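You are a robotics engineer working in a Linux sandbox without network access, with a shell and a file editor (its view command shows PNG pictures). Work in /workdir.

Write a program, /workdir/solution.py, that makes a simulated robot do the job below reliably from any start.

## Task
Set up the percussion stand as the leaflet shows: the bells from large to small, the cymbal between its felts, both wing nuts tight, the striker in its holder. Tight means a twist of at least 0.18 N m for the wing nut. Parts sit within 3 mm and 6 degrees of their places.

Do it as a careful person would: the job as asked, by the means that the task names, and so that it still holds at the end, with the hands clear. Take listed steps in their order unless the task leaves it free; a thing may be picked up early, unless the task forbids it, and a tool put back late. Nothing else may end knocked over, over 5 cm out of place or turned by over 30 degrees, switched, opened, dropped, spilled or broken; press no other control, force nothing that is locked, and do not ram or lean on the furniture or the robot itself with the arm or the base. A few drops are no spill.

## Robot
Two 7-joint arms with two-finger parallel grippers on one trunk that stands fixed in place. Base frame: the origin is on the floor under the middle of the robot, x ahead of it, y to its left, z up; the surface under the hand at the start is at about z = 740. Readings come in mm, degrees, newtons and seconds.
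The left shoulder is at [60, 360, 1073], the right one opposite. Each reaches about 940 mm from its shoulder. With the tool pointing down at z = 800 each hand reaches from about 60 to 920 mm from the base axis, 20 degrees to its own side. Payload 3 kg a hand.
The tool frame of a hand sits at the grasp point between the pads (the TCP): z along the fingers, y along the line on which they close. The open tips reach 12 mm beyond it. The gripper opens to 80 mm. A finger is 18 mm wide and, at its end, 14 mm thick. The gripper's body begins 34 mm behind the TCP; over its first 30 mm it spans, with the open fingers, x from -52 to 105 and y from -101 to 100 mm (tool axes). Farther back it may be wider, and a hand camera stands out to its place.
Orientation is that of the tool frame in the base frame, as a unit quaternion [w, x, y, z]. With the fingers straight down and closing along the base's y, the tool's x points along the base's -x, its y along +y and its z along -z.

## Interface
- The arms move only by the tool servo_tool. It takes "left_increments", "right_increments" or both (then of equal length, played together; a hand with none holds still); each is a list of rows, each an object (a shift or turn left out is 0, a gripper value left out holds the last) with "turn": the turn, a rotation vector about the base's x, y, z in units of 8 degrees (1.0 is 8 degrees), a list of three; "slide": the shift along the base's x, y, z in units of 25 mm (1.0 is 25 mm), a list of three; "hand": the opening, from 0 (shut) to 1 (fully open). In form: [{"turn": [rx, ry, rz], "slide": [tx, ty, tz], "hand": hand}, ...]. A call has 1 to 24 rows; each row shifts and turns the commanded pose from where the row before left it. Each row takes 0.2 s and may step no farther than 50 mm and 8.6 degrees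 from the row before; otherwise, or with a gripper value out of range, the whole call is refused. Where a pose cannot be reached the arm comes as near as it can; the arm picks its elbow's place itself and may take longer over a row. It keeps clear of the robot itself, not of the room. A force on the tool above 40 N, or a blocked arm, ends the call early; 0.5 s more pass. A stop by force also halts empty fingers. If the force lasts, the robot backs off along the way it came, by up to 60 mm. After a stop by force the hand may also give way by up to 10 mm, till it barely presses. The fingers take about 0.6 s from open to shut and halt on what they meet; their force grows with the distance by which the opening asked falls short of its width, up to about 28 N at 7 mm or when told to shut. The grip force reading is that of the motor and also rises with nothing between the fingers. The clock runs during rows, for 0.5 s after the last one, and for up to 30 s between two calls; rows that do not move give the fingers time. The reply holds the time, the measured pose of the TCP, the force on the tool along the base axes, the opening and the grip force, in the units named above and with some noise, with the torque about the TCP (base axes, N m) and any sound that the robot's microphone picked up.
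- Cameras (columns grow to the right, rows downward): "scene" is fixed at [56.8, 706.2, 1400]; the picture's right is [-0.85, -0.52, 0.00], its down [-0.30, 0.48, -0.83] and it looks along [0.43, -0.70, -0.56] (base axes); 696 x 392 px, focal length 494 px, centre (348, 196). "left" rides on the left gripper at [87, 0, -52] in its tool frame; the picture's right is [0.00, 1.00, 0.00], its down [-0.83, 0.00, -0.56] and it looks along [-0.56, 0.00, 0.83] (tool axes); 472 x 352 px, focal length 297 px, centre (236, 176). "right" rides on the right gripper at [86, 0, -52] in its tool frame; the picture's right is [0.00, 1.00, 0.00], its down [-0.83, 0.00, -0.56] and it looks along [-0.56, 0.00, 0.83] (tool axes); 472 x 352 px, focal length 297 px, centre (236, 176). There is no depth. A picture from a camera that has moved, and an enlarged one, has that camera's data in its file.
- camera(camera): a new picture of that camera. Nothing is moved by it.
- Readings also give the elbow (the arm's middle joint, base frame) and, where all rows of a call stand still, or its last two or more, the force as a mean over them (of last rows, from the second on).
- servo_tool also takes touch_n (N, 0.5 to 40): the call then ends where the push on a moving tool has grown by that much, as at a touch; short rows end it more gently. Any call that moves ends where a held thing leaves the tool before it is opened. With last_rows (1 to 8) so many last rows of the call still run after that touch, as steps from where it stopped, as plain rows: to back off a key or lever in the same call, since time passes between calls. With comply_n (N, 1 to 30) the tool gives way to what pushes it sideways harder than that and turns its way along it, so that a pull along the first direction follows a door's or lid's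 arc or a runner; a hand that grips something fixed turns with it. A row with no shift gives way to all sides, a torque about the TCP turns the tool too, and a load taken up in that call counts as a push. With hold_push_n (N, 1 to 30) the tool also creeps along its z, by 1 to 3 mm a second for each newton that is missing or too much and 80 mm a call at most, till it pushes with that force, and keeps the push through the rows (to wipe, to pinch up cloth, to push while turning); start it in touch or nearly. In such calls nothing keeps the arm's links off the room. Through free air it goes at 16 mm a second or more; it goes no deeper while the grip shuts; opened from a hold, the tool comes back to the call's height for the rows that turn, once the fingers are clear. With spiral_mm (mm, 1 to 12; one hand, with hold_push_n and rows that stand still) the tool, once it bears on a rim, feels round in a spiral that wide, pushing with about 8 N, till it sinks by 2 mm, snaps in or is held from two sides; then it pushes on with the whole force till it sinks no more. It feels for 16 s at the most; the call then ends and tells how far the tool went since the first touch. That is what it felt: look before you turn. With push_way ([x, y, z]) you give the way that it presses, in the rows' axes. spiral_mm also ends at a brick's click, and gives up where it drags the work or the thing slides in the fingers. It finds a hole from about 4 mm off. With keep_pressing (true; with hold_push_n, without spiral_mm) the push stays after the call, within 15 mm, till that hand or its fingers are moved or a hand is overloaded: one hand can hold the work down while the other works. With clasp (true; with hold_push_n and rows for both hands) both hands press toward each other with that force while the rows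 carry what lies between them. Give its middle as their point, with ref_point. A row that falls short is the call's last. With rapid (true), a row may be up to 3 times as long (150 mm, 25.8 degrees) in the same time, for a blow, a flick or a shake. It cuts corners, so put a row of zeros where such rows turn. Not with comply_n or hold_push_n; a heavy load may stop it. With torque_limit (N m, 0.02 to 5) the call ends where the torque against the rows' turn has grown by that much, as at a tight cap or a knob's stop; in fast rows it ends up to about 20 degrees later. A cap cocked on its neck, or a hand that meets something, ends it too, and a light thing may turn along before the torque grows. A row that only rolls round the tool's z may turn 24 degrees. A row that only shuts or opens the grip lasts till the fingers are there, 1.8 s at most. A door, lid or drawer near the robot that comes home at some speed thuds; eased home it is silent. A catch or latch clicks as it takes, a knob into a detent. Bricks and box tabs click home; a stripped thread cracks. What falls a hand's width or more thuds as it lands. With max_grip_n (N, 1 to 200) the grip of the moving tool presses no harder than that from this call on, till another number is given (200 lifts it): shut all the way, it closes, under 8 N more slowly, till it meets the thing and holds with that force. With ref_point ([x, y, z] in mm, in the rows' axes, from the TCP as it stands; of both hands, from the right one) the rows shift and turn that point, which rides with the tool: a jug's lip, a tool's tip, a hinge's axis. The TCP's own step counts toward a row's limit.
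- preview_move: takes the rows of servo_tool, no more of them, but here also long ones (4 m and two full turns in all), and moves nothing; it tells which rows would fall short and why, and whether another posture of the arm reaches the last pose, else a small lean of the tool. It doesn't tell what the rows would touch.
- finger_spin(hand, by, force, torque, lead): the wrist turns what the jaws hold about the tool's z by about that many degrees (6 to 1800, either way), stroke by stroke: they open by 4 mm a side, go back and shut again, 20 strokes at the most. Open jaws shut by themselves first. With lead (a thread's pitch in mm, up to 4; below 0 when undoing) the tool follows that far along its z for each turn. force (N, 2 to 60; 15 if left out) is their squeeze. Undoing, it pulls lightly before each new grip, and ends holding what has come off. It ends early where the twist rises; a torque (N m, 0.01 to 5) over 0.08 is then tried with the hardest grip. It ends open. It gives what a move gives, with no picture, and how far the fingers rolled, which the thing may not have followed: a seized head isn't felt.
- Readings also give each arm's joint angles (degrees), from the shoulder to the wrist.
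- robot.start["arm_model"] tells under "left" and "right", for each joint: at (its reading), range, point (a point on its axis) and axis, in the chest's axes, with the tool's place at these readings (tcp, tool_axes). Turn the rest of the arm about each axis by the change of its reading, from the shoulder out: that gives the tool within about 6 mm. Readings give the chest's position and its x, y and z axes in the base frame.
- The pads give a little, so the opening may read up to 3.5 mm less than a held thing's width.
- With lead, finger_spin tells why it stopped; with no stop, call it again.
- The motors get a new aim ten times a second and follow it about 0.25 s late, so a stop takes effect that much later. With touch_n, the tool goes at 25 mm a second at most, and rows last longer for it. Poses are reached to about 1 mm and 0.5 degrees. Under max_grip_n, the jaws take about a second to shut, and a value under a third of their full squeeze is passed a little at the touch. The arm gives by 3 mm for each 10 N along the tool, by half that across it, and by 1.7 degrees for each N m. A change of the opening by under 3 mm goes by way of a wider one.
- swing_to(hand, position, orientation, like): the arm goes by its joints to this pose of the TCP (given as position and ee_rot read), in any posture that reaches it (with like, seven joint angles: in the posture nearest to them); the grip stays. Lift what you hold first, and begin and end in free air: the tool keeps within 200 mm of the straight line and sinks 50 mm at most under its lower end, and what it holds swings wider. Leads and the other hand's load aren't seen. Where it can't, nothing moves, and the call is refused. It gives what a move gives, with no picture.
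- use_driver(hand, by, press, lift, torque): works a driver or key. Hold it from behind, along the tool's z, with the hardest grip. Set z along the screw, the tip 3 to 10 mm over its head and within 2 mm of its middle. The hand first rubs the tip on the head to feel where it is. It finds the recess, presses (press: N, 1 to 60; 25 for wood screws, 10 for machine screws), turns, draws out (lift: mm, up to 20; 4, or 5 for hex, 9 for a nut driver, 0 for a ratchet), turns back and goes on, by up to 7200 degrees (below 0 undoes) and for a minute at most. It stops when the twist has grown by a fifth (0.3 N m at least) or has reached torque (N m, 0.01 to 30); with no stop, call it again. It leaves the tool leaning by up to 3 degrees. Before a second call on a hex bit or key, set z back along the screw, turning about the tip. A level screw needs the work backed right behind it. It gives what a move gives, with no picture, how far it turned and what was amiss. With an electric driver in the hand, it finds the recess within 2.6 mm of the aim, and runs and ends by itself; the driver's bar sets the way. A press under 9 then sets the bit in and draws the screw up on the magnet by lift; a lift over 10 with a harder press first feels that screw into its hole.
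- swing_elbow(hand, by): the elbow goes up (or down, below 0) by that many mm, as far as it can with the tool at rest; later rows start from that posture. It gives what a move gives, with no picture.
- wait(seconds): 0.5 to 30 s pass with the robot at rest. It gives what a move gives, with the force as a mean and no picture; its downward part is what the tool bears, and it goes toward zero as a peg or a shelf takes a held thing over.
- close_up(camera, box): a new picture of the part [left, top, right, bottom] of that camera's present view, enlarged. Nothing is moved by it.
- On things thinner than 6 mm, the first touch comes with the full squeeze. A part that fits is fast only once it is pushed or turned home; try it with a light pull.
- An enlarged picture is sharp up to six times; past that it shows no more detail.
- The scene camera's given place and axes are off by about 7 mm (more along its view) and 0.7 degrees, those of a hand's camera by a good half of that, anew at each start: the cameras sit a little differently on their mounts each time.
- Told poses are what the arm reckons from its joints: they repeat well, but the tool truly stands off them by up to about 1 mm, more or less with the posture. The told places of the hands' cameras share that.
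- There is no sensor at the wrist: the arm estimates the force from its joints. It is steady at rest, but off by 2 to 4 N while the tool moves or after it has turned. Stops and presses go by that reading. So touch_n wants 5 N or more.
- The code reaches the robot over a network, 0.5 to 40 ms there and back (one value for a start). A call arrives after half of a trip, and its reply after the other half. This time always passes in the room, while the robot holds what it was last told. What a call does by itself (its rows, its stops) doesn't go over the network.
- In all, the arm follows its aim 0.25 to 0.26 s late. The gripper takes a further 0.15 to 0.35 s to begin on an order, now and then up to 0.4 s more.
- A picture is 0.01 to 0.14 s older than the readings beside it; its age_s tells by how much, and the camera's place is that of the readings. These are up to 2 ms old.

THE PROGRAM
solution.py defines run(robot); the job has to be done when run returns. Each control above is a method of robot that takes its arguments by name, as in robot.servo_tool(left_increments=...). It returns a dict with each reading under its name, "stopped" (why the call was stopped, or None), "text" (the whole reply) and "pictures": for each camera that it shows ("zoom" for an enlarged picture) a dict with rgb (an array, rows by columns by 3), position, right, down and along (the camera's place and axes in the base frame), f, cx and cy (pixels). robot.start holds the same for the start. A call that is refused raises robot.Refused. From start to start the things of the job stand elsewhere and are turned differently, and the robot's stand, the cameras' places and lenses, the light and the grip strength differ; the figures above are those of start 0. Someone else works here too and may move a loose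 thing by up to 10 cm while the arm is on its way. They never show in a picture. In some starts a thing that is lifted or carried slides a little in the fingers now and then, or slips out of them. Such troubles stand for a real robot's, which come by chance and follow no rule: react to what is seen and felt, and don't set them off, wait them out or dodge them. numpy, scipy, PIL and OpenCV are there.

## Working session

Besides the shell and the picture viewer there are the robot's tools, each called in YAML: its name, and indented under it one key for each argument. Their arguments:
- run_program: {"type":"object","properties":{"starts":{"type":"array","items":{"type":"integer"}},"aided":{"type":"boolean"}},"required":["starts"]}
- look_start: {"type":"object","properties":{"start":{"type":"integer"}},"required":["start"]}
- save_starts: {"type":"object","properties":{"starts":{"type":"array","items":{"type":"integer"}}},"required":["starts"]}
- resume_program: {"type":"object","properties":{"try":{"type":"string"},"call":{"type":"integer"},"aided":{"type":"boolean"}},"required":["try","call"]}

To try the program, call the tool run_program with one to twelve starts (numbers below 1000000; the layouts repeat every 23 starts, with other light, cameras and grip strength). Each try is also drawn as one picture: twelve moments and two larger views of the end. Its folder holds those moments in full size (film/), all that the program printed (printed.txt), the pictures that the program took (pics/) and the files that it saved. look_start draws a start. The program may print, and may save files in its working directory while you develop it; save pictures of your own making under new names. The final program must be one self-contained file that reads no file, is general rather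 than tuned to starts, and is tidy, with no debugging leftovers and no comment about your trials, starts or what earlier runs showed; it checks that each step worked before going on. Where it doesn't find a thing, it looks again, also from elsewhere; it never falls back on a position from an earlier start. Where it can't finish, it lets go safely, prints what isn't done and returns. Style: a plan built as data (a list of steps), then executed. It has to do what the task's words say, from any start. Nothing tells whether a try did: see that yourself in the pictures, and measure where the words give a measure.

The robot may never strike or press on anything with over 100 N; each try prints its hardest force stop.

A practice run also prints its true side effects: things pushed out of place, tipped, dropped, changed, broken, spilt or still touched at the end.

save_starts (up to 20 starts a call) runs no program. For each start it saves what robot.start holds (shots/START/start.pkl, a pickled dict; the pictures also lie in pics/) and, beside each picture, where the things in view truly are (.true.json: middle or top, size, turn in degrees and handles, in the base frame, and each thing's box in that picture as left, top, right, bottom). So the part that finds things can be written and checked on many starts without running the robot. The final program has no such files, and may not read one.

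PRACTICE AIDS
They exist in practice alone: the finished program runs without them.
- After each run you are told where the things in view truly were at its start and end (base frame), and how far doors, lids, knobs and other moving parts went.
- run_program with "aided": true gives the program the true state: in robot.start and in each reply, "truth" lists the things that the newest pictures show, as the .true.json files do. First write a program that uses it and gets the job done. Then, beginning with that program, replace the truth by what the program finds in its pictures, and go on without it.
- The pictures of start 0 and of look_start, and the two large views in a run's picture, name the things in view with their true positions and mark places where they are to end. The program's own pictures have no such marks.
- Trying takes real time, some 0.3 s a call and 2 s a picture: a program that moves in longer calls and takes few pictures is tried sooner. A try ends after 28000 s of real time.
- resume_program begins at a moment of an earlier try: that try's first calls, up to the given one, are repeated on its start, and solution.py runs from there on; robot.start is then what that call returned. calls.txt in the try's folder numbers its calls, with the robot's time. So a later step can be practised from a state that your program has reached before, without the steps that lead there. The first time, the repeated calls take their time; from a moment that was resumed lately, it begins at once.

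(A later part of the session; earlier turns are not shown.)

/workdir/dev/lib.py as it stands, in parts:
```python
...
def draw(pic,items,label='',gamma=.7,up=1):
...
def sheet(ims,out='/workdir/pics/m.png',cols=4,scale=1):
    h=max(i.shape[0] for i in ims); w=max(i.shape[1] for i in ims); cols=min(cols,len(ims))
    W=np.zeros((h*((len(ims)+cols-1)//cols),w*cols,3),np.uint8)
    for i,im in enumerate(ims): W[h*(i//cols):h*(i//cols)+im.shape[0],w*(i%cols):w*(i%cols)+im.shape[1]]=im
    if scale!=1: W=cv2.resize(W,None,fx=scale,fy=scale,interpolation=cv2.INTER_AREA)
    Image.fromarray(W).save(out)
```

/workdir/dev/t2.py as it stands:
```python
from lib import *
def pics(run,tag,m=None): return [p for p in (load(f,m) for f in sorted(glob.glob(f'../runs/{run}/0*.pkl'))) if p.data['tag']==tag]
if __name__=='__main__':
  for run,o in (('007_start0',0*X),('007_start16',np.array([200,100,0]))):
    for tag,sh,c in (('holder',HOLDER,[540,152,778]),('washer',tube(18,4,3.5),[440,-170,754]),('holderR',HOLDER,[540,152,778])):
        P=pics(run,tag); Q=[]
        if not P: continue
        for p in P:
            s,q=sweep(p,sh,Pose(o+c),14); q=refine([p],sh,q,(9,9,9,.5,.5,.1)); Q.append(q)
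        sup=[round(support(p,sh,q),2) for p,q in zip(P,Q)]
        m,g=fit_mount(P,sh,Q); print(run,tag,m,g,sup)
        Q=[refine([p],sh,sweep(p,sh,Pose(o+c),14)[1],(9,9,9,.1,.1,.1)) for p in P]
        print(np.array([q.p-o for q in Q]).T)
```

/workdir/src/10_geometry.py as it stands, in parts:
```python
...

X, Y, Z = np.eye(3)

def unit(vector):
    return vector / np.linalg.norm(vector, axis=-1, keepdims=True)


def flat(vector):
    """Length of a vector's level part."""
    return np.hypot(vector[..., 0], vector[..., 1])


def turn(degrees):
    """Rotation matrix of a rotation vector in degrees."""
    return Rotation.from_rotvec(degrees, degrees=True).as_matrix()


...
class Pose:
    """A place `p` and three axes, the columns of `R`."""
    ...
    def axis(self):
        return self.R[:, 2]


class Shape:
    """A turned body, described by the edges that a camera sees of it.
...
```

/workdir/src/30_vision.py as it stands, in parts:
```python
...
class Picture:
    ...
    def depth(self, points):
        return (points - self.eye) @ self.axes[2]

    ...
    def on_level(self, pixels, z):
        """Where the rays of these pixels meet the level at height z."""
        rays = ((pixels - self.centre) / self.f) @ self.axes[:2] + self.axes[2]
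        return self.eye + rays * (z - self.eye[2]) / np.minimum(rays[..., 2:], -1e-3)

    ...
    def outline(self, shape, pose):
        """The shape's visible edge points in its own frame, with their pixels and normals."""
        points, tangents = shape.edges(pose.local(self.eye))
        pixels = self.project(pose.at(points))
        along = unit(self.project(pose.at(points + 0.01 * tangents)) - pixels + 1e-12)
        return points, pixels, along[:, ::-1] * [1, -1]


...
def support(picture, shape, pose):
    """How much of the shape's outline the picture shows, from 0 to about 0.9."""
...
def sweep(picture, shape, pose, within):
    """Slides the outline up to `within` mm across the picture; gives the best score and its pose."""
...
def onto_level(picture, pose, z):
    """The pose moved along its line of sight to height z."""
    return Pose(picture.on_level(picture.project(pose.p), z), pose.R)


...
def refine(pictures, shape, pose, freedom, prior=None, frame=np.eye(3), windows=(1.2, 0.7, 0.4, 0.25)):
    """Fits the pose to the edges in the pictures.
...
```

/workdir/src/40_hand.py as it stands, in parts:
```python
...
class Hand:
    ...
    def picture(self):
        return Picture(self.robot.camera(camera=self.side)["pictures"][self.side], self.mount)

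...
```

run_program:
  starts: [2,10,17,19,20]
  aided: true

```text
start 2: the program ran to its end; ended at 15 s after 25 calls; force stops 0; side effects: none; picture: runs/008_start2/film.png
truly, at the start (base frame, mm): bell spacer middle [834.0, 210.0, 758.0], turned -32.0 degrees; cup bell middle [665.0, 235.0, 757.0], turned 90.0 degrees; bell spacer middle [502.0, 187.0, 747.0], turned 80.0 degrees; cup bell middle [570.0, 145.0, 757.0], turned 90.0 degrees; bell spacer middle [525.0, 244.0, 758.0], turned -81.0 degrees; cup bell middle [760.0, 235.0, 757.0], turned 90.0 degrees; bell spacer middle [523.0, -109.0, 758.0], turned 54.0 degrees; cup bell middle [584.0, 232.0, 757.0], turned -143.0 degrees; bell spacer middle [666.0, 109.0, 758.0], turned 173.0 degrees; cup bell middle [660.0, 155.0, 757.0], turned 90.0 degrees; seat washer middle [640.0, -220.0, 754.0], turned 90.0 degrees; cymbal sleeve middle [655.0, -178.0, 760.0], turned -74.0 degrees; cymbal felt middle [565.0, -225.0, 754.0], turned 90.0 degrees; china cymbal middle [760.0, -252.0, 760.0], turned 90.0 degrees; cymbal felt middle [565.0, -290.0, 754.0], turned 90.0 degrees; bell striker middle [814.0, 167.0, 820.0], turned 90.0 degrees
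truly, at the end (base frame, mm): bell spacer middle [834.0, 210.0, 758.0], turned -32.0 degrees; cup bell middle [665.0, 235.0, 757.0], turned 90.0 degrees; bell spacer middle [502.0, 187.0, 747.0], turned 80.0 degrees; cup bell middle [570.0, 145.0, 757.0], turned 90.0 degrees; bell spacer middle [525.0, 244.0, 758.0], turned -81.0 degrees; cup bell middle [760.0, 235.0, 757.0], turned 90.0 degrees; bell spacer middle [523.0, -109.0, 758.0], turned 54.0 degrees; cup bell middle [584.0, 232.0, 757.0], turned -143.0 degrees; bell spacer middle [666.0, 109.0, 758.0], turned 173.0 degrees; cup bell middle [660.0, 155.0, 757.0], turned 90.0 degrees; seat washer middle [640.0, -220.0, 754.0], turned 90.0 degrees; cymbal sleeve middle [655.0, -178.0, 760.0], turned -74.0 degrees; cymbal felt middle [565.0, -225.0, 754.0], turned 90.0 degrees; china cymbal middle [760.0, -252.0, 760.0], turned 90.0 degrees; cymbal felt middle [565.0, -290.0, 754.0], turned 90.0 degrees; bell striker middle [814.0, 167.0, 820.0], turned 90.0 degrees

start 10: the program ran to its end; ended at 15 s after 25 calls; force stops 0; side effects: none; picture: runs/008_start10/film.png
truly, at the start (base frame, mm): bell spacer middle [573.0, 26.0, 758.0], turned -176.0 degrees; cup bell middle [615.0, 285.0, 757.0], turned 90.0 degrees; bell spacer middle [452.0, 333.0, 750.0], turned 7.0 degrees; cup bell middle [520.0, 195.0, 757.0], turned 90.0 degrees; bell spacer middle [769.0, -59.0, 758.0], turned -20.0 degrees; cup bell middle [710.0, 285.0, 757.0], turned 90.0 degrees; bell spacer middle [612.0, 14.0, 758.0], turned 155.0 degrees; cup bell middle [520.0, 285.0, 757.0], turned 90.0 degrees; bell spacer middle [453.0, 249.0, 747.0], turned -82.0 degrees; cup bell middle [610.0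, 205.0, 757.0], turned 90.0 degrees; seat washer middle [590.0, -170.0, 754.0], turned 90.0 degrees; cymbal sleeve middle [481.0, -63.0, 760.0], turned -152.0 degrees; cymbal felt middle [515.0, -175.0, 754.0], turned 90.0 degrees; china cymbal middle [710.0, -202.0, 760.0], turned 90.0 degrees; cymbal felt middle [515.0, -240.0, 754.0], turned 90.0 degrees; bell striker middle [764.0, 217.0, 820.0], turned 90.0 degrees
truly, at the end (base frame, mm): bell spacer middle [573.0, 26.0, 758.0], turned -176.0 degrees; cup bell middle [615.0, 285.0, 757.0], turned 90.0 degrees; bell spacer middle [452.0, 333.0, 750.0], turned 7.0 degrees; cup bell middle [520.0, 195.0, 757.0], turned 90.0 degrees; bell spacer middle [769.0, -59.0, 758.0], turned -20.0 degrees; cup bell middle [710.0, 285.0, 757.0], turned 90.0 degrees; bell spacer middle [612.0, 14.0, 758.0], turned 155.0 degrees; cup bell middle [520.0, 285.0, 757.0], turned 90.0 degrees; bell spacer middle [453.0, 249.0, 747.0], turned -82.0 degrees; cup bell middle [610.0, 205.0, 757.0], turned 90.0 degrees; seat washer middle [590.0, -170.0, 754.0], turned 90.0 degrees; cymbal sleeve middle [481.0, -63.0, 760.0], turned -152.0 degrees; cymbal felt middle [515.0, -175.0, 754.0], turned 90.0 degrees; china cymbal middle [710.0, -202.0, 760.0], turned 90.0 degrees; cymbal felt middle [515.0, -240.0, 754.0], turned 90.0 degrees; bell striker middle [764.0, 217.0, 820.0], turned 90.0 degrees

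start 17: the program ran to its end; ended at 15 s after 25 calls; force stops 0; side effects: none; picture: runs/008_start17/film.png
truly, at the start (base frame, mm): bell spacer middle [818.0, 319.0, 758.0], turned -161.0 degrees; cup bell middle [665.0, 335.0, 757.0], turned 90.0 degrees; bell spacer middle [528.0, -119.0, 758.0], turned -179.0 degrees; cup bell middle [583.0, 235.0, 757.0], turned 141.0 degrees; bell spacer middle [531.0, 128.0, 758.0], turned -66.0 degrees; cup bell middle [760.0, 335.0, 757.0], turned 90.0 degrees; bell spacer middle [501.0, 10.0, 747.0], turned -90.0 degrees; cup bell middle [589.0, 320.0, 757.0], turned -63.0 degrees; bell spacer middle [611.0, 81.0, 758.0], turned -47.0 degrees; cup bell middle [660.0, 255.0, 757.0], turned 90.0 degrees; seat washer middle [640.0, -120.0, 754.0], turned 90.0 degrees; cymbal sleeve middle [824.0, 87.0, 760.0], turned -137.0 degrees; cymbal felt middle [565.0, -125.0, 754.0], turned 90.0 degrees; china cymbal middle [760.0, -152.0, 760.0], turned 90.0 degrees; cymbal felt middle [565.0, -190.0, 754.0], turned 90.0 degrees; bell striker middle [814.0, 267.0, 820.0], turned 90.0 degrees
truly, at the end (base frame, mm): bell spacer middle [818.0, 319.0, 758.0], turned -161.0 degrees; cup bell middle [665.0, 335.0, 757.0], turned 90.0 degrees; bell spacer middle [528.0, -119.0, 758.0], turned -179.0 degrees; cup bell middle [583.0, 235.0, 757.0], turned 141.0 degrees; bell spacer middle [531.0, 128.0, 758.0], turned -66.0 degrees; cup bell middle [760.0, 335.0, 757.0], turned 90.0 degrees; bell spacer middle [501.0, 10.0, 747.0], turned -90.0 degrees; cup bell middle [589.0, 320.0, 757.0], turned -63.0 degrees; bell spacer middle [611.0, 81.0, 758.0], turned -47.0 degrees; cup bell middle [660.0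, 255.0, 757.0], turned 90.0 degrees; seat washer middle [640.0, -120.0, 754.0], turned 90.0 degrees; cymbal sleeve middle [824.0, 87.0, 760.0], turned -137.0 degrees; cymbal felt middle [565.0, -125.0, 754.0], turned 90.0 degrees; china cymbal middle [760.0, -152.0, 760.0], turned 90.0 degrees; cymbal felt middle [565.0, -190.0, 754.0], turned 90.0 degrees; bell striker middle [814.0, 267.0, 820.0], turned 90.0 degrees

start 19: the program ran to its end; ended at 18 s after 25 calls; force stops 0; side effects: none; picture: runs/008_start19/film.png
truly, at the start (base frame, mm): bell spacer middle [349.0, 441.0, 747.0], turned -88.0 degrees; cup bell middle [530.0, 445.0, 757.0], turned 59.0 degrees; bell spacer middle [352.0, 103.0, 747.0], turned -73.0 degrees; cup bell middle [420.0, 345.0, 757.0], turned 90.0 degrees; bell spacer middle [385.0, 61.0, 758.0], turned 150.0 degrees; cup bell middle [610.0, 435.0, 757.0], turned 90.0 degrees; bell spacer middle [476.0, 304.0, 758.0], turned 63.0 degrees; cup bell middle [420.0, 435.0, 757.0], turned 90.0 degrees; bell spacer middle [354.0, -20.0, 750.0], turned 98.0 degrees; cup bell middle [510.0, 355.0, 757.0], turned 90.0 degrees; seat washer middle [490.0, -20.0, 754.0], turned 90.0 degrees; cymbal sleeve middle [395.0, -129.0, 760.0], turned 112.0 degrees; cymbal felt middle [415.0, -25.0, 754.0], turned 90.0 degrees; china cymbal middle [610.0, -52.0, 760.0], turned 90.0 degrees; cymbal felt middle [415.0, -90.0, 754.0], turned 90.0 degrees; bell striker middle [664.0, 367.0, 820.0], turned 90.0 degrees
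truly, at the end (base frame, mm): bell spacer middle [349.0, 441.0, 747.0], turned -88.0 degrees; cup bell middle [530.0, 445.0, 757.0], turned 59.0 degrees; bell spacer middle [352.0, 103.0, 747.0], turned -73.0 degrees; cup bell middle [420.0, 345.0, 757.0], turned 90.0 degrees; bell spacer middle [385.0, 61.0, 758.0], turned 150.0 degrees; cup bell middle [610.0, 435.0, 757.0], turned 90.0 degrees; bell spacer middle [476.0, 304.0, 758.0], turned 63.0 degrees; cup bell middle [420.0, 435.0, 757.0], turned 90.0 degrees; bell spacer middle [354.0, -20.0, 750.0], turned 98.0 degrees; cup bell middle [510.0, 355.0, 757.0], turned 90.0 degrees; seat washer middle [490.0, -20.0, 754.0], turned 90.0 degrees; cymbal sleeve middle [395.0, -129.0, 760.0], turned 112.0 degrees; cymbal felt middle [415.0, -25.0, 754.0], turned 90.0 degrees; china cymbal middle [610.0, -52.0, 760.0], turned 90.0 degrees; cymbal felt middle [415.0, -90.0, 754.0], turned 90.0 degrees; bell striker middle [664.0, 367.0, 820.0], turned 90.0 degrees

start 20: the program ran to its end; ended at 16 s after 25 calls; force stops 0; side effects: none; picture: runs/008_start20/film.png
truly, at the start (base frame, mm): bell spacer middle [510.0, -25.0, 758.0], turned 65.0 degrees; cup bell middle [565.0, 285.0, 757.0], turned 90.0 degrees; bell spacer middle [548.0, -99.0, 758.0], turned -41.0 degrees; cup bell middle [470.0, 195.0, 757.0], turned 90.0 degrees; bell spacer middle [478.0, 124.0, 758.0], turned 4.0 degrees; cup bell middle [660.0, 285.0, 757.0], turned 90.0 degrees; bell spacer middle [509.0, 9.0, 758.0], turned -172.0 degrees; cup bell middle [470.0, 285.0, 757.0], turned 90.0 degrees; bell spacer middle [425.0, -13.0, 758.0], turned -154.0 degrees; cup bell middle [560.0, 205.0,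 757.0], turned 90.0 degrees; seat washer middle [540.0, -170.0, 754.0], turned 90.0 degrees; cymbal sleeve middle [404.0, 116.0, 752.0], turned 17.0 degrees; cymbal felt middle [465.0, -175.0, 754.0], turned 90.0 degrees; china cymbal middle [660.0, -202.0, 760.0], turned 90.0 degrees; cymbal felt middle [465.0, -240.0, 754.0], turned 90.0 degrees; bell striker middle [714.0, 217.0, 820.0], turned 90.0 degrees
truly, at the end (base frame, mm): bell spacer middle [510.0, -25.0, 758.0], turned 65.0 degrees; cup bell middle [565.0, 285.0, 757.0], turned 90.0 degrees; bell spacer middle [548.0, -99.0, 758.0], turned -41.0 degrees; cup bell middle [470.0, 195.0, 757.0], turned 90.0 degrees; bell spacer middle [478.0, 124.0, 758.0], turned 4.0 degrees; cup bell middle [660.0, 285.0, 757.0], turned 90.0 degrees; bell spacer middle [509.0, 9.0, 758.0], turned -172.0 degrees; cup bell middle [470.0, 285.0, 757.0], turned 90.0 degrees; bell spacer middle [425.0, -13.0, 758.0], turned -154.0 degrees; cup bell middle [560.0, 205.0, 757.0], turned 90.0 degrees; seat washer middle [540.0, -170.0, 754.0], turned 90.0 degrees; cymbal sleeve middle [404.0, 116.0, 752.0], turned 17.0 degrees; cymbal felt middle [465.0, -175.0, 754.0], turned 90.0 degrees; china cymbal middle [660.0, -202.0, 760.0], turned 90.0 degrees; cymbal felt middle [465.0, -240.0, 754.0], turned 90.0 degrees; bell striker middle [714.0, 217.0, 820.0], turned 90.0 degrees
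```

```bash
cd /workdir; cat > src/20_parts.py <<'EOF'
# ---------------------------------------------------------------- the kit


def tube(radius, height, bore, creases=()):
    top = height / 2
    return Shape(rims=[(radius, top, 1), (radius, -top, -1)], holes=[(bore, top, 1), (bore, -top, -1)],
                 walls=[[(radius, -top), (radius, top)]], creases=creases)


def rounded(radius, top, corner):
    """The profile of a rounded upper edge."""
    a = np.linspace(0, np.pi / 2, 9)
    return list(zip(radius - corner * (1 - np.cos(a)), top - corner * (1 - np.sin(a))))


def cup(radius):
    return Shape(rims=[(radius, -9, -1)], holes=[(3.5, 9, 1), (radius - 2.5, -9, -1)],
                 walls=[[(radius, -9), *rounded(radius, 9, 9.7)]])


def wings():
    """The edges of a wing nut's two wings, which stand along its x."""
    corners = [(5.5, 6.5), (12, 15.2), (16.5, 14.8), (19.3, 13), (18, 1.3), (8.5, -2.2)]
    creases = []
    for (x0, z0), (x1, z1) in zip(corners, corners[1:]):
        for wing, side in itertools.product((1, -1), repeat=2):
            rim = unit(np.array([wing * (z0 - z1), 0, x1 - x0]))
            creases.append((np.array([wing * x0, 1.8 * side, z0]), np.array([wing * x1, 1.8 * side, z1]), side * Y, rim))
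    return creases


@dataclass(frozen=True, eq=False)
class Kind:
    """A sort of part. Its frame sits at half its height, with z along its bore."""

    name: str
    shape: Shape
    colour: str
    radius: float
    height: float
    grip_width: float
    grip_z: float
    rise: float  # what it adds to the height of a stack
    reversible: bool = False


SPACER = Kind("spacer", tube(8, 20, 3.5), "black", 8, 20, 16, 8, 20, True)
BELLS = [Kind(f"{size} mm bell", cup(size / 2), "brass", size / 2, 18, size, 4.5, 2.5) for size in (58, 53, 48, 43, 38)]
NUT = Kind("wing nut", tube(8.5, 13, 3.3, wings()), "pale", 8.5, 13, 17, 8, 13)
WASHER = Kind("seat washer", tube(18, 4, 3.5), "pale", 18, 4, 36, 7.5, 4, True)
SLEEVE = Kind("sleeve", tube(6, 25, 3.5), "pale", 6, 25, 12, 8, 0, True)
FELT = Kind("felt", tube(16, 12, 6.5), "red", 16, 12, 32, 8.5, 12, True)
CYMBAL = Kind("cymbal", Shape(rims=[(75, -10.5, 1), (20, 11, 1), (20, -4, 0)], holes=[(6.5, 12, 1)],
                              walls=[[(20, -4), (20, 11)]]), "brass", 75, 24, 40, 10.5, 2)
STRIKER = Kind("striker", Shape(rims=[(6.4, 19.2, -1)], walls=[[(2.7, -62), (2.7, 10)], [(6.4, 19.2), (6.4, 64)],
                                                               rounded(6.4, 67.5, 3)]), "brass", 6.5, 135, 13, 50, 0)

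HOLDER = tube(9, 30, 3.4)
ROD_END = Shape(rims=[(2, 0, 1), (3, -17.5, 0)], walls=[[(3, -17.5), (3, -1.5)], [(3, -30), (3, -17.5)]])
POST = Shape(rims=[(7.9, 22.5, 1), (8, -22.5, 0)], walls=[[(8, -22.5), (8, 22.5)]])
STRIKER_REST = Shape(rims=[(15, -12.5, 1), (8, 16.5, 1)], walls=[[(8, -12.5), (8, 16.5)]])

# Places in the stand's frame: its origin is on the board under the middle of its plate, the holder is toward y.
HOLDER_AT, POST_AT = np.array([0, 112, 30]), np.array([0, -70, 37.5])
BELL_TIP_AT, CYMBAL_TIP_AT = np.array([0, 55, 140]), np.array([0, -70, 102.7])

EOF
cat >> src/30_vision.py <<'EOF'

def scan(picture, shape, rests, level, least=0.4):
    """Poses at which the picture may show the shape, best first.

    `rests` lists how it can lie, as (axes, height of its middle); `level` gives the ground's height, or None.
    """
    pace = 40 * picture.f / np.linalg.norm(picture.on_level(picture.size / 2, TABLE_Z) - picture.eye)
    across, down = ((np.arange(count) + 0.5) * size / count for size, count in zip(picture.size, np.ceil(picture.size / pace)))
    found = []
    for pixel in map(np.array, itertools.product(across, down)):
        ground = level(picture.on_level(pixel, TABLE_Z + 15))
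        if ground is not None:
            tries = [(*sweep(picture, shape, Pose(picture.on_level(pixel, ground + height), axes), 24), ground + height)
                     for axes, height in rests]
            score, pose, z = max(tries, key=lambda entry: entry[0])
            if score > least:
                found.append((score, onto_level(picture, pose, z)))
    return sorted(found, key=lambda entry: -entry[0])


def colours(picture, shape, pose):
    """The median colour within the shape's outline and that of the ground just around it."""
    pixels = picture.outline(shape, pose)[1]
    inside = cv2.fillConvexPoly(np.zeros(picture.rgb.shape[:2], np.uint8), cv2.convexHull(np.rint(pixels).astype(np.int32)), 1)
    away = cv2.distanceTransform(1 - inside, cv2.DIST_L2, 3) * picture.depth(pose.p) / picture.f
    return [np.median(picture.rgb[mask], axis=0) + 1 if mask.any() else np.ones(3) for mask in (inside > 0, (away > 1) & (away < 6))]

EOF
sed -i 's/^X, Y, Z = np.eye(3)/X, Y, Z = np.eye(3)\nTABLE_Z = 740/' src/10_geometry.py
cat > dev/t5.py <<'EOF'
from t2 import *
def lying(r,step=15): return [(turn(Z*a)@turn(Y*90),r) for a in range(0,180,step)]
I=np.eye(3)
OFF={2:(200,-50),10:(150,0),17:(200,50),19:(50,150),20:(100,0)}
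ims=[]
for s in map(int,sys.argv[1:]):
    run=f'008_start{s}'; o=np.r_[OFF[s],0]
    def level(p):
        q=p-o
        if q[0]<280 or q[0]>720 or q[1]>360 or q[1]<-380 or (q[0]>660 and -250<q[1]<170): return None
        return 748 if q[0]>315 and -290<q[1]<330 else 740
    P=pics(run,'L')[1:]+pics(run,'R')[1:]
    for name,sh,rests,n in [('holder',HOLDER,[(I,30)],1),('spacer',SPACER.shape,[(I,10)]+lying(8),5),('sleeve',SLEEVE.shape,[(I,12.5)]+lying(6),1),('nut',NUT.shape,[(turn(Z*a),6.5) for a in range(0,180,10)],2),('washer',WASHER.shape,[(I,6)],1),('felt',FELT.shape,[(I,6)],2),('b48',BELLS[2].shape,[(I,9)],1),('cym',CYMBAL.shape,[(I,12)],1),('rest',STRIKER_REST,[(I,16.5)],1)]:
        t=time.time(); F=[]
        for p in (pics(run,'first')[1:] if name=='holder' else P):
            F+=[(sc,q,p) for sc,q in scan(p,sh,rests,level,.3)]
        F.sort(key=lambda e:-e[0]); G=[]
        for sc,q,p in F:
            if all(flat(q.p-g[1].p)>12 for g in G): G.append((sc,q,p))
        out=[]
        for sc,q,p in G[:n+2]:
            q=refine([p],sh,q,(9,9,6,.5,.5,9),windows=(2,1.2,.8)); c,b=colours(p,sh,q)
            out.append(f"{sc:.2f}/{support(p,sh,q):.2f} {(q.p-o).round().astype(int).tolist()}{'L' if q.axis[2]<.5 else ''} {c.astype(int).tolist()} {c.sum()/b.sum():.2f}".replace(', ',','))
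        print(s,name,f'{time.time()-t:.1f}s',' | '.join(out))
    ims+=[draw(p,[],gamma=1) for p in (pics(run,'first')[0],P[2],P[4],P[7])]
sheet(ims)
EOF
cd dev; python3 t5.py 10 19 20
```

```text
10 holder 1.4s 0.72/0.73 [542,152,780] [98,88,70] 2.33 | 0.53/0.53 [614,214,776] [146,116,71] 1.05 | 0.53/0.47 [375,279,778] [225,182,77] 1.60
10 spacer 27.8s 0.77/0.77 [618,-55,755] [32,30,25] 0.54 | 0.77/0.77 [420,30,756] [48,48,44] 0.75 | 0.74/0.73 [460,18,757] [42,42,38] 0.73 | 0.69/0.63 [444,-79,758] [120,117,105] 2.34 | 0.66/0.66 [304,333,755] [58,57,46] 0.73 | 0.60/0.57 [430,124,759] [103,95,79] 1.72 | 0.57/0.46 [328,-66,758] [142,133,108] 1.85
10 sleeve 27.0s 0.82/0.81 [329,-60,762] [127,119,100] 1.77 | 0.61/0.54 [615,-55,761] [31,29,24] 0.53 | 0.60/0.52 [366,-171,760] [51,22,19] 0.43
10 nut 50.4s 0.60/0.60 [430,124,755] [103,95,79] 1.66 | 0.55/0.56 [444,-79,754] [86,83,72] 1.49 | 0.49/0.45 [460,21,753] [46,45,41] 0.72 | 0.45/0.44 [420,33,753] [53,53,49] 0.76
10 washer 1.4s 0.83/0.88 [438,-167,755] [113,106,91] 1.75 | 0.80/0.60 [361,-170,755] [123,47,39] 1.14 | 0.79/0.63 [361,-236,754] [123,47,39] 1.11
10 felt 1.1s 0.86/0.85 [363,-172,754] [126,46,38] 1.21 | 0.85/0.85 [363,-237,754] [125,46,38] 1.15 | 0.67/0.39 [440,-165,754] [113,106,91] 1.77 | 0.59/0.53 [464,204,753] [146,105,33] 1.60
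10 b48 0.8s 0.71/0.76 [563,286,754] [162,119,41] 1.31 | 0.69/0.69 [370,196,757] [136,98,30] 1.86 | 0.68/0.72 [439,-166,756] [111,103,88] 1.39
10 cym 1.5s 0.73/0.71 [558,-199,762] [108,68,19] 1.03 | 0.52/0.46 [366,-235,760] [77,77,72] 0.94 | 0.49/0.47 [365,-171,757] [77,76,72] 0.99
10 rest 1.9s 0.56/0.49 [457,207,765] [140,101,31] 1.52 | 0.54/0.53 [369,284,765] [185,146,54] 2.16 | 0.50/0.49 [421,25,762] [56,56,52] 0.78
19 holder 1.2s 0.78/0.78 [542,149,779] [148,143,134] 2.37 | 0.59/0.49 [445,73,777] [111,108,102] 1.54 | 0.59/0.62 [616,209,774] [139,110,68] 0.93
19 spacer 26.2s 0.78/0.78 [428,151,758] [48,46,43] 0.73 | 0.75/0.76 [336,-93,757] [28,25,21] 0.55 | 0.67/0.63 [304,-49,748]L [31,27,22] 0.46 | 0.63/0.63 [433,77,758] [110,97,84] 1.66 | 0.63/0.65 [301,-168,749] [38,32,27] 0.56 | 0.61/0.49 [370,282,759] [256,239,134] 1.81 | 0.60/0.54 [453,-18,759] [75,67,54] 1.32
19 sleeve 25.8s 0.79/0.80 [343,-278,760] [141,123,104] 1.87 | 0.58/0.52 [366,-172,761] [47,17,14] 0.39 | 0.57/0.48 [367,205,761] [256,256,182] 1.59
19 nut 51.9s 0.51/0.50 [437,77,754] [88,81,71] 1.26 | 0.50/0.45 [428,151,753] [55,53,50] 0.78 | 0.49/0.51 [450,-17,754] [90,78,65] 1.43 | 0.45/0.44 [334,-97,753] [33,30,26] 0.63
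19 washer 1.3s 0.84/0.88 [438,-168,754] [116,100,85] 1.86 | 0.80/0.59 [362,-172,754] [120,41,34] 1.17 | 0.78/0.60 [362,-237,754] [125,44,37] 1.20
19 felt 1.4s 0.84/0.84 [363,-238,753] [127,43,36] 1.26 | 0.84/0.84 [363,-173,753] [123,41,33] 1.25 | 0.66/0.39 [440,-166,754] [116,100,85] 1.89 | 0.58/0.55 [466,201,753] [156,113,41] 1.53
19 b48 1.1s 0.72/0.72 [372,193,758] [172,128,47] 1.93 | 0.71/0.80 [563,283,754] [164,119,44] 1.25 | 0.68/0.66 [439,-168,756] [113,97,82] 1.45
19 cym 1.5s 0.75/0.72 [558,-200,760] [116,68,18] 1.07 | 0.51/0.40 [366,-236,759] [78,70,65] 0.99 | 0.47/0.41 [366,-172,759] [73,65,59] 0.94
19 rest 1.6s 0.62/0.51 [370,201,764] [237,190,80] 1.65 | 0.62/0.55 [458,204,765] [151,110,37] 1.46 | 0.60/0.58 [371,281,765] [212,169,68] 2.30
20 holder 1.0s 0.85/0.78 [540,154,779] [119,102,83] 2.79 | 0.62/0.60 [377,279,776] [223,186,91] 1.89 | 0.54/0.41 [452,31,777] [71,60,48] 1.17
20 spacer 24.3s 0.79/0.79 [452,-101,758] [46,44,40] 0.66 | 0.79/0.79 [381,126,757] [41,39,35] 0.55 | 0.72/0.72 [413,-26,757] [59,57,53] 0.83 | 0.72/0.72 [327,-14,757] [69,66,58] 0.82 | 0.70/0.70 [412,8,758] [62,60,57] 0.84 | 0.64/0.65 [440,151,760] [118,103,87] 1.82 | 0.60/0.51 [547,152,759] [123,103,82] 2.93
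20 sleeve 23.9s 0.78/0.78 [308,112,761] [134,120,96] 1.58 | 0.58/0.50 [371,-177,761] [51,22,19] 0.39 | 0.56/0.48 [371,-241,761] [76,32,27] 0.58
20 nut 49.6s 0.58/0.60 [440,150,755] [117,102,86] 1.62 | 0.54/0.54 [448,21,755] [105,89,72] 1.64 | 0.52/0.51 [452,-101,754] [52,50,46] 0.66 | 0.52/0.50 [324,-16,753] [60,54,49] 0.73
20 washer 1.0s 0.83/0.88 [444,-173,758] [130,116,99] 1.71 | 0.79/0.62 [366,-177,753] [140,51,43] 1.16 | 0.78/0.64 [367,-243,754] [138,51,43] 1.11
20 felt 1.2s 0.86/0.85 [369,-178,756] [142,50,42] 1.22 | 0.86/0.87 [369,-244,756] [140,50,42] 1.16 | 0.64/0.40 [445,-170,754] [130,116,99] 1.66 | 0.59/0.55 [463,205,752] [161,110,36] 1.60
20 b48 1.0s 0.72/0.79 [559,287,755] [175,121,42] 1.32 | 0.71/0.74 [369,196,757] [155,105,33] 1.80 | 0.68/0.50 [369,-175,757] [82,54,48] 0.77
20 cym 1.4s 0.71/0.71 [565,-204,766] [127,77,22] 1.02 | 0.53/0.48 [371,-241,759] [88,83,78] 0.93 | 0.48/0.46 [371,283,758] [86,77,67] 0.87
20 rest 1.8s 0.59/0.55 [456,207,765] [156,106,33] 1.55 | 0.57/0.57 [452,-103,764] [64,62,58] 0.77 | 0.56/0.54 [368,283,765] [211,160,63] 2.09
```

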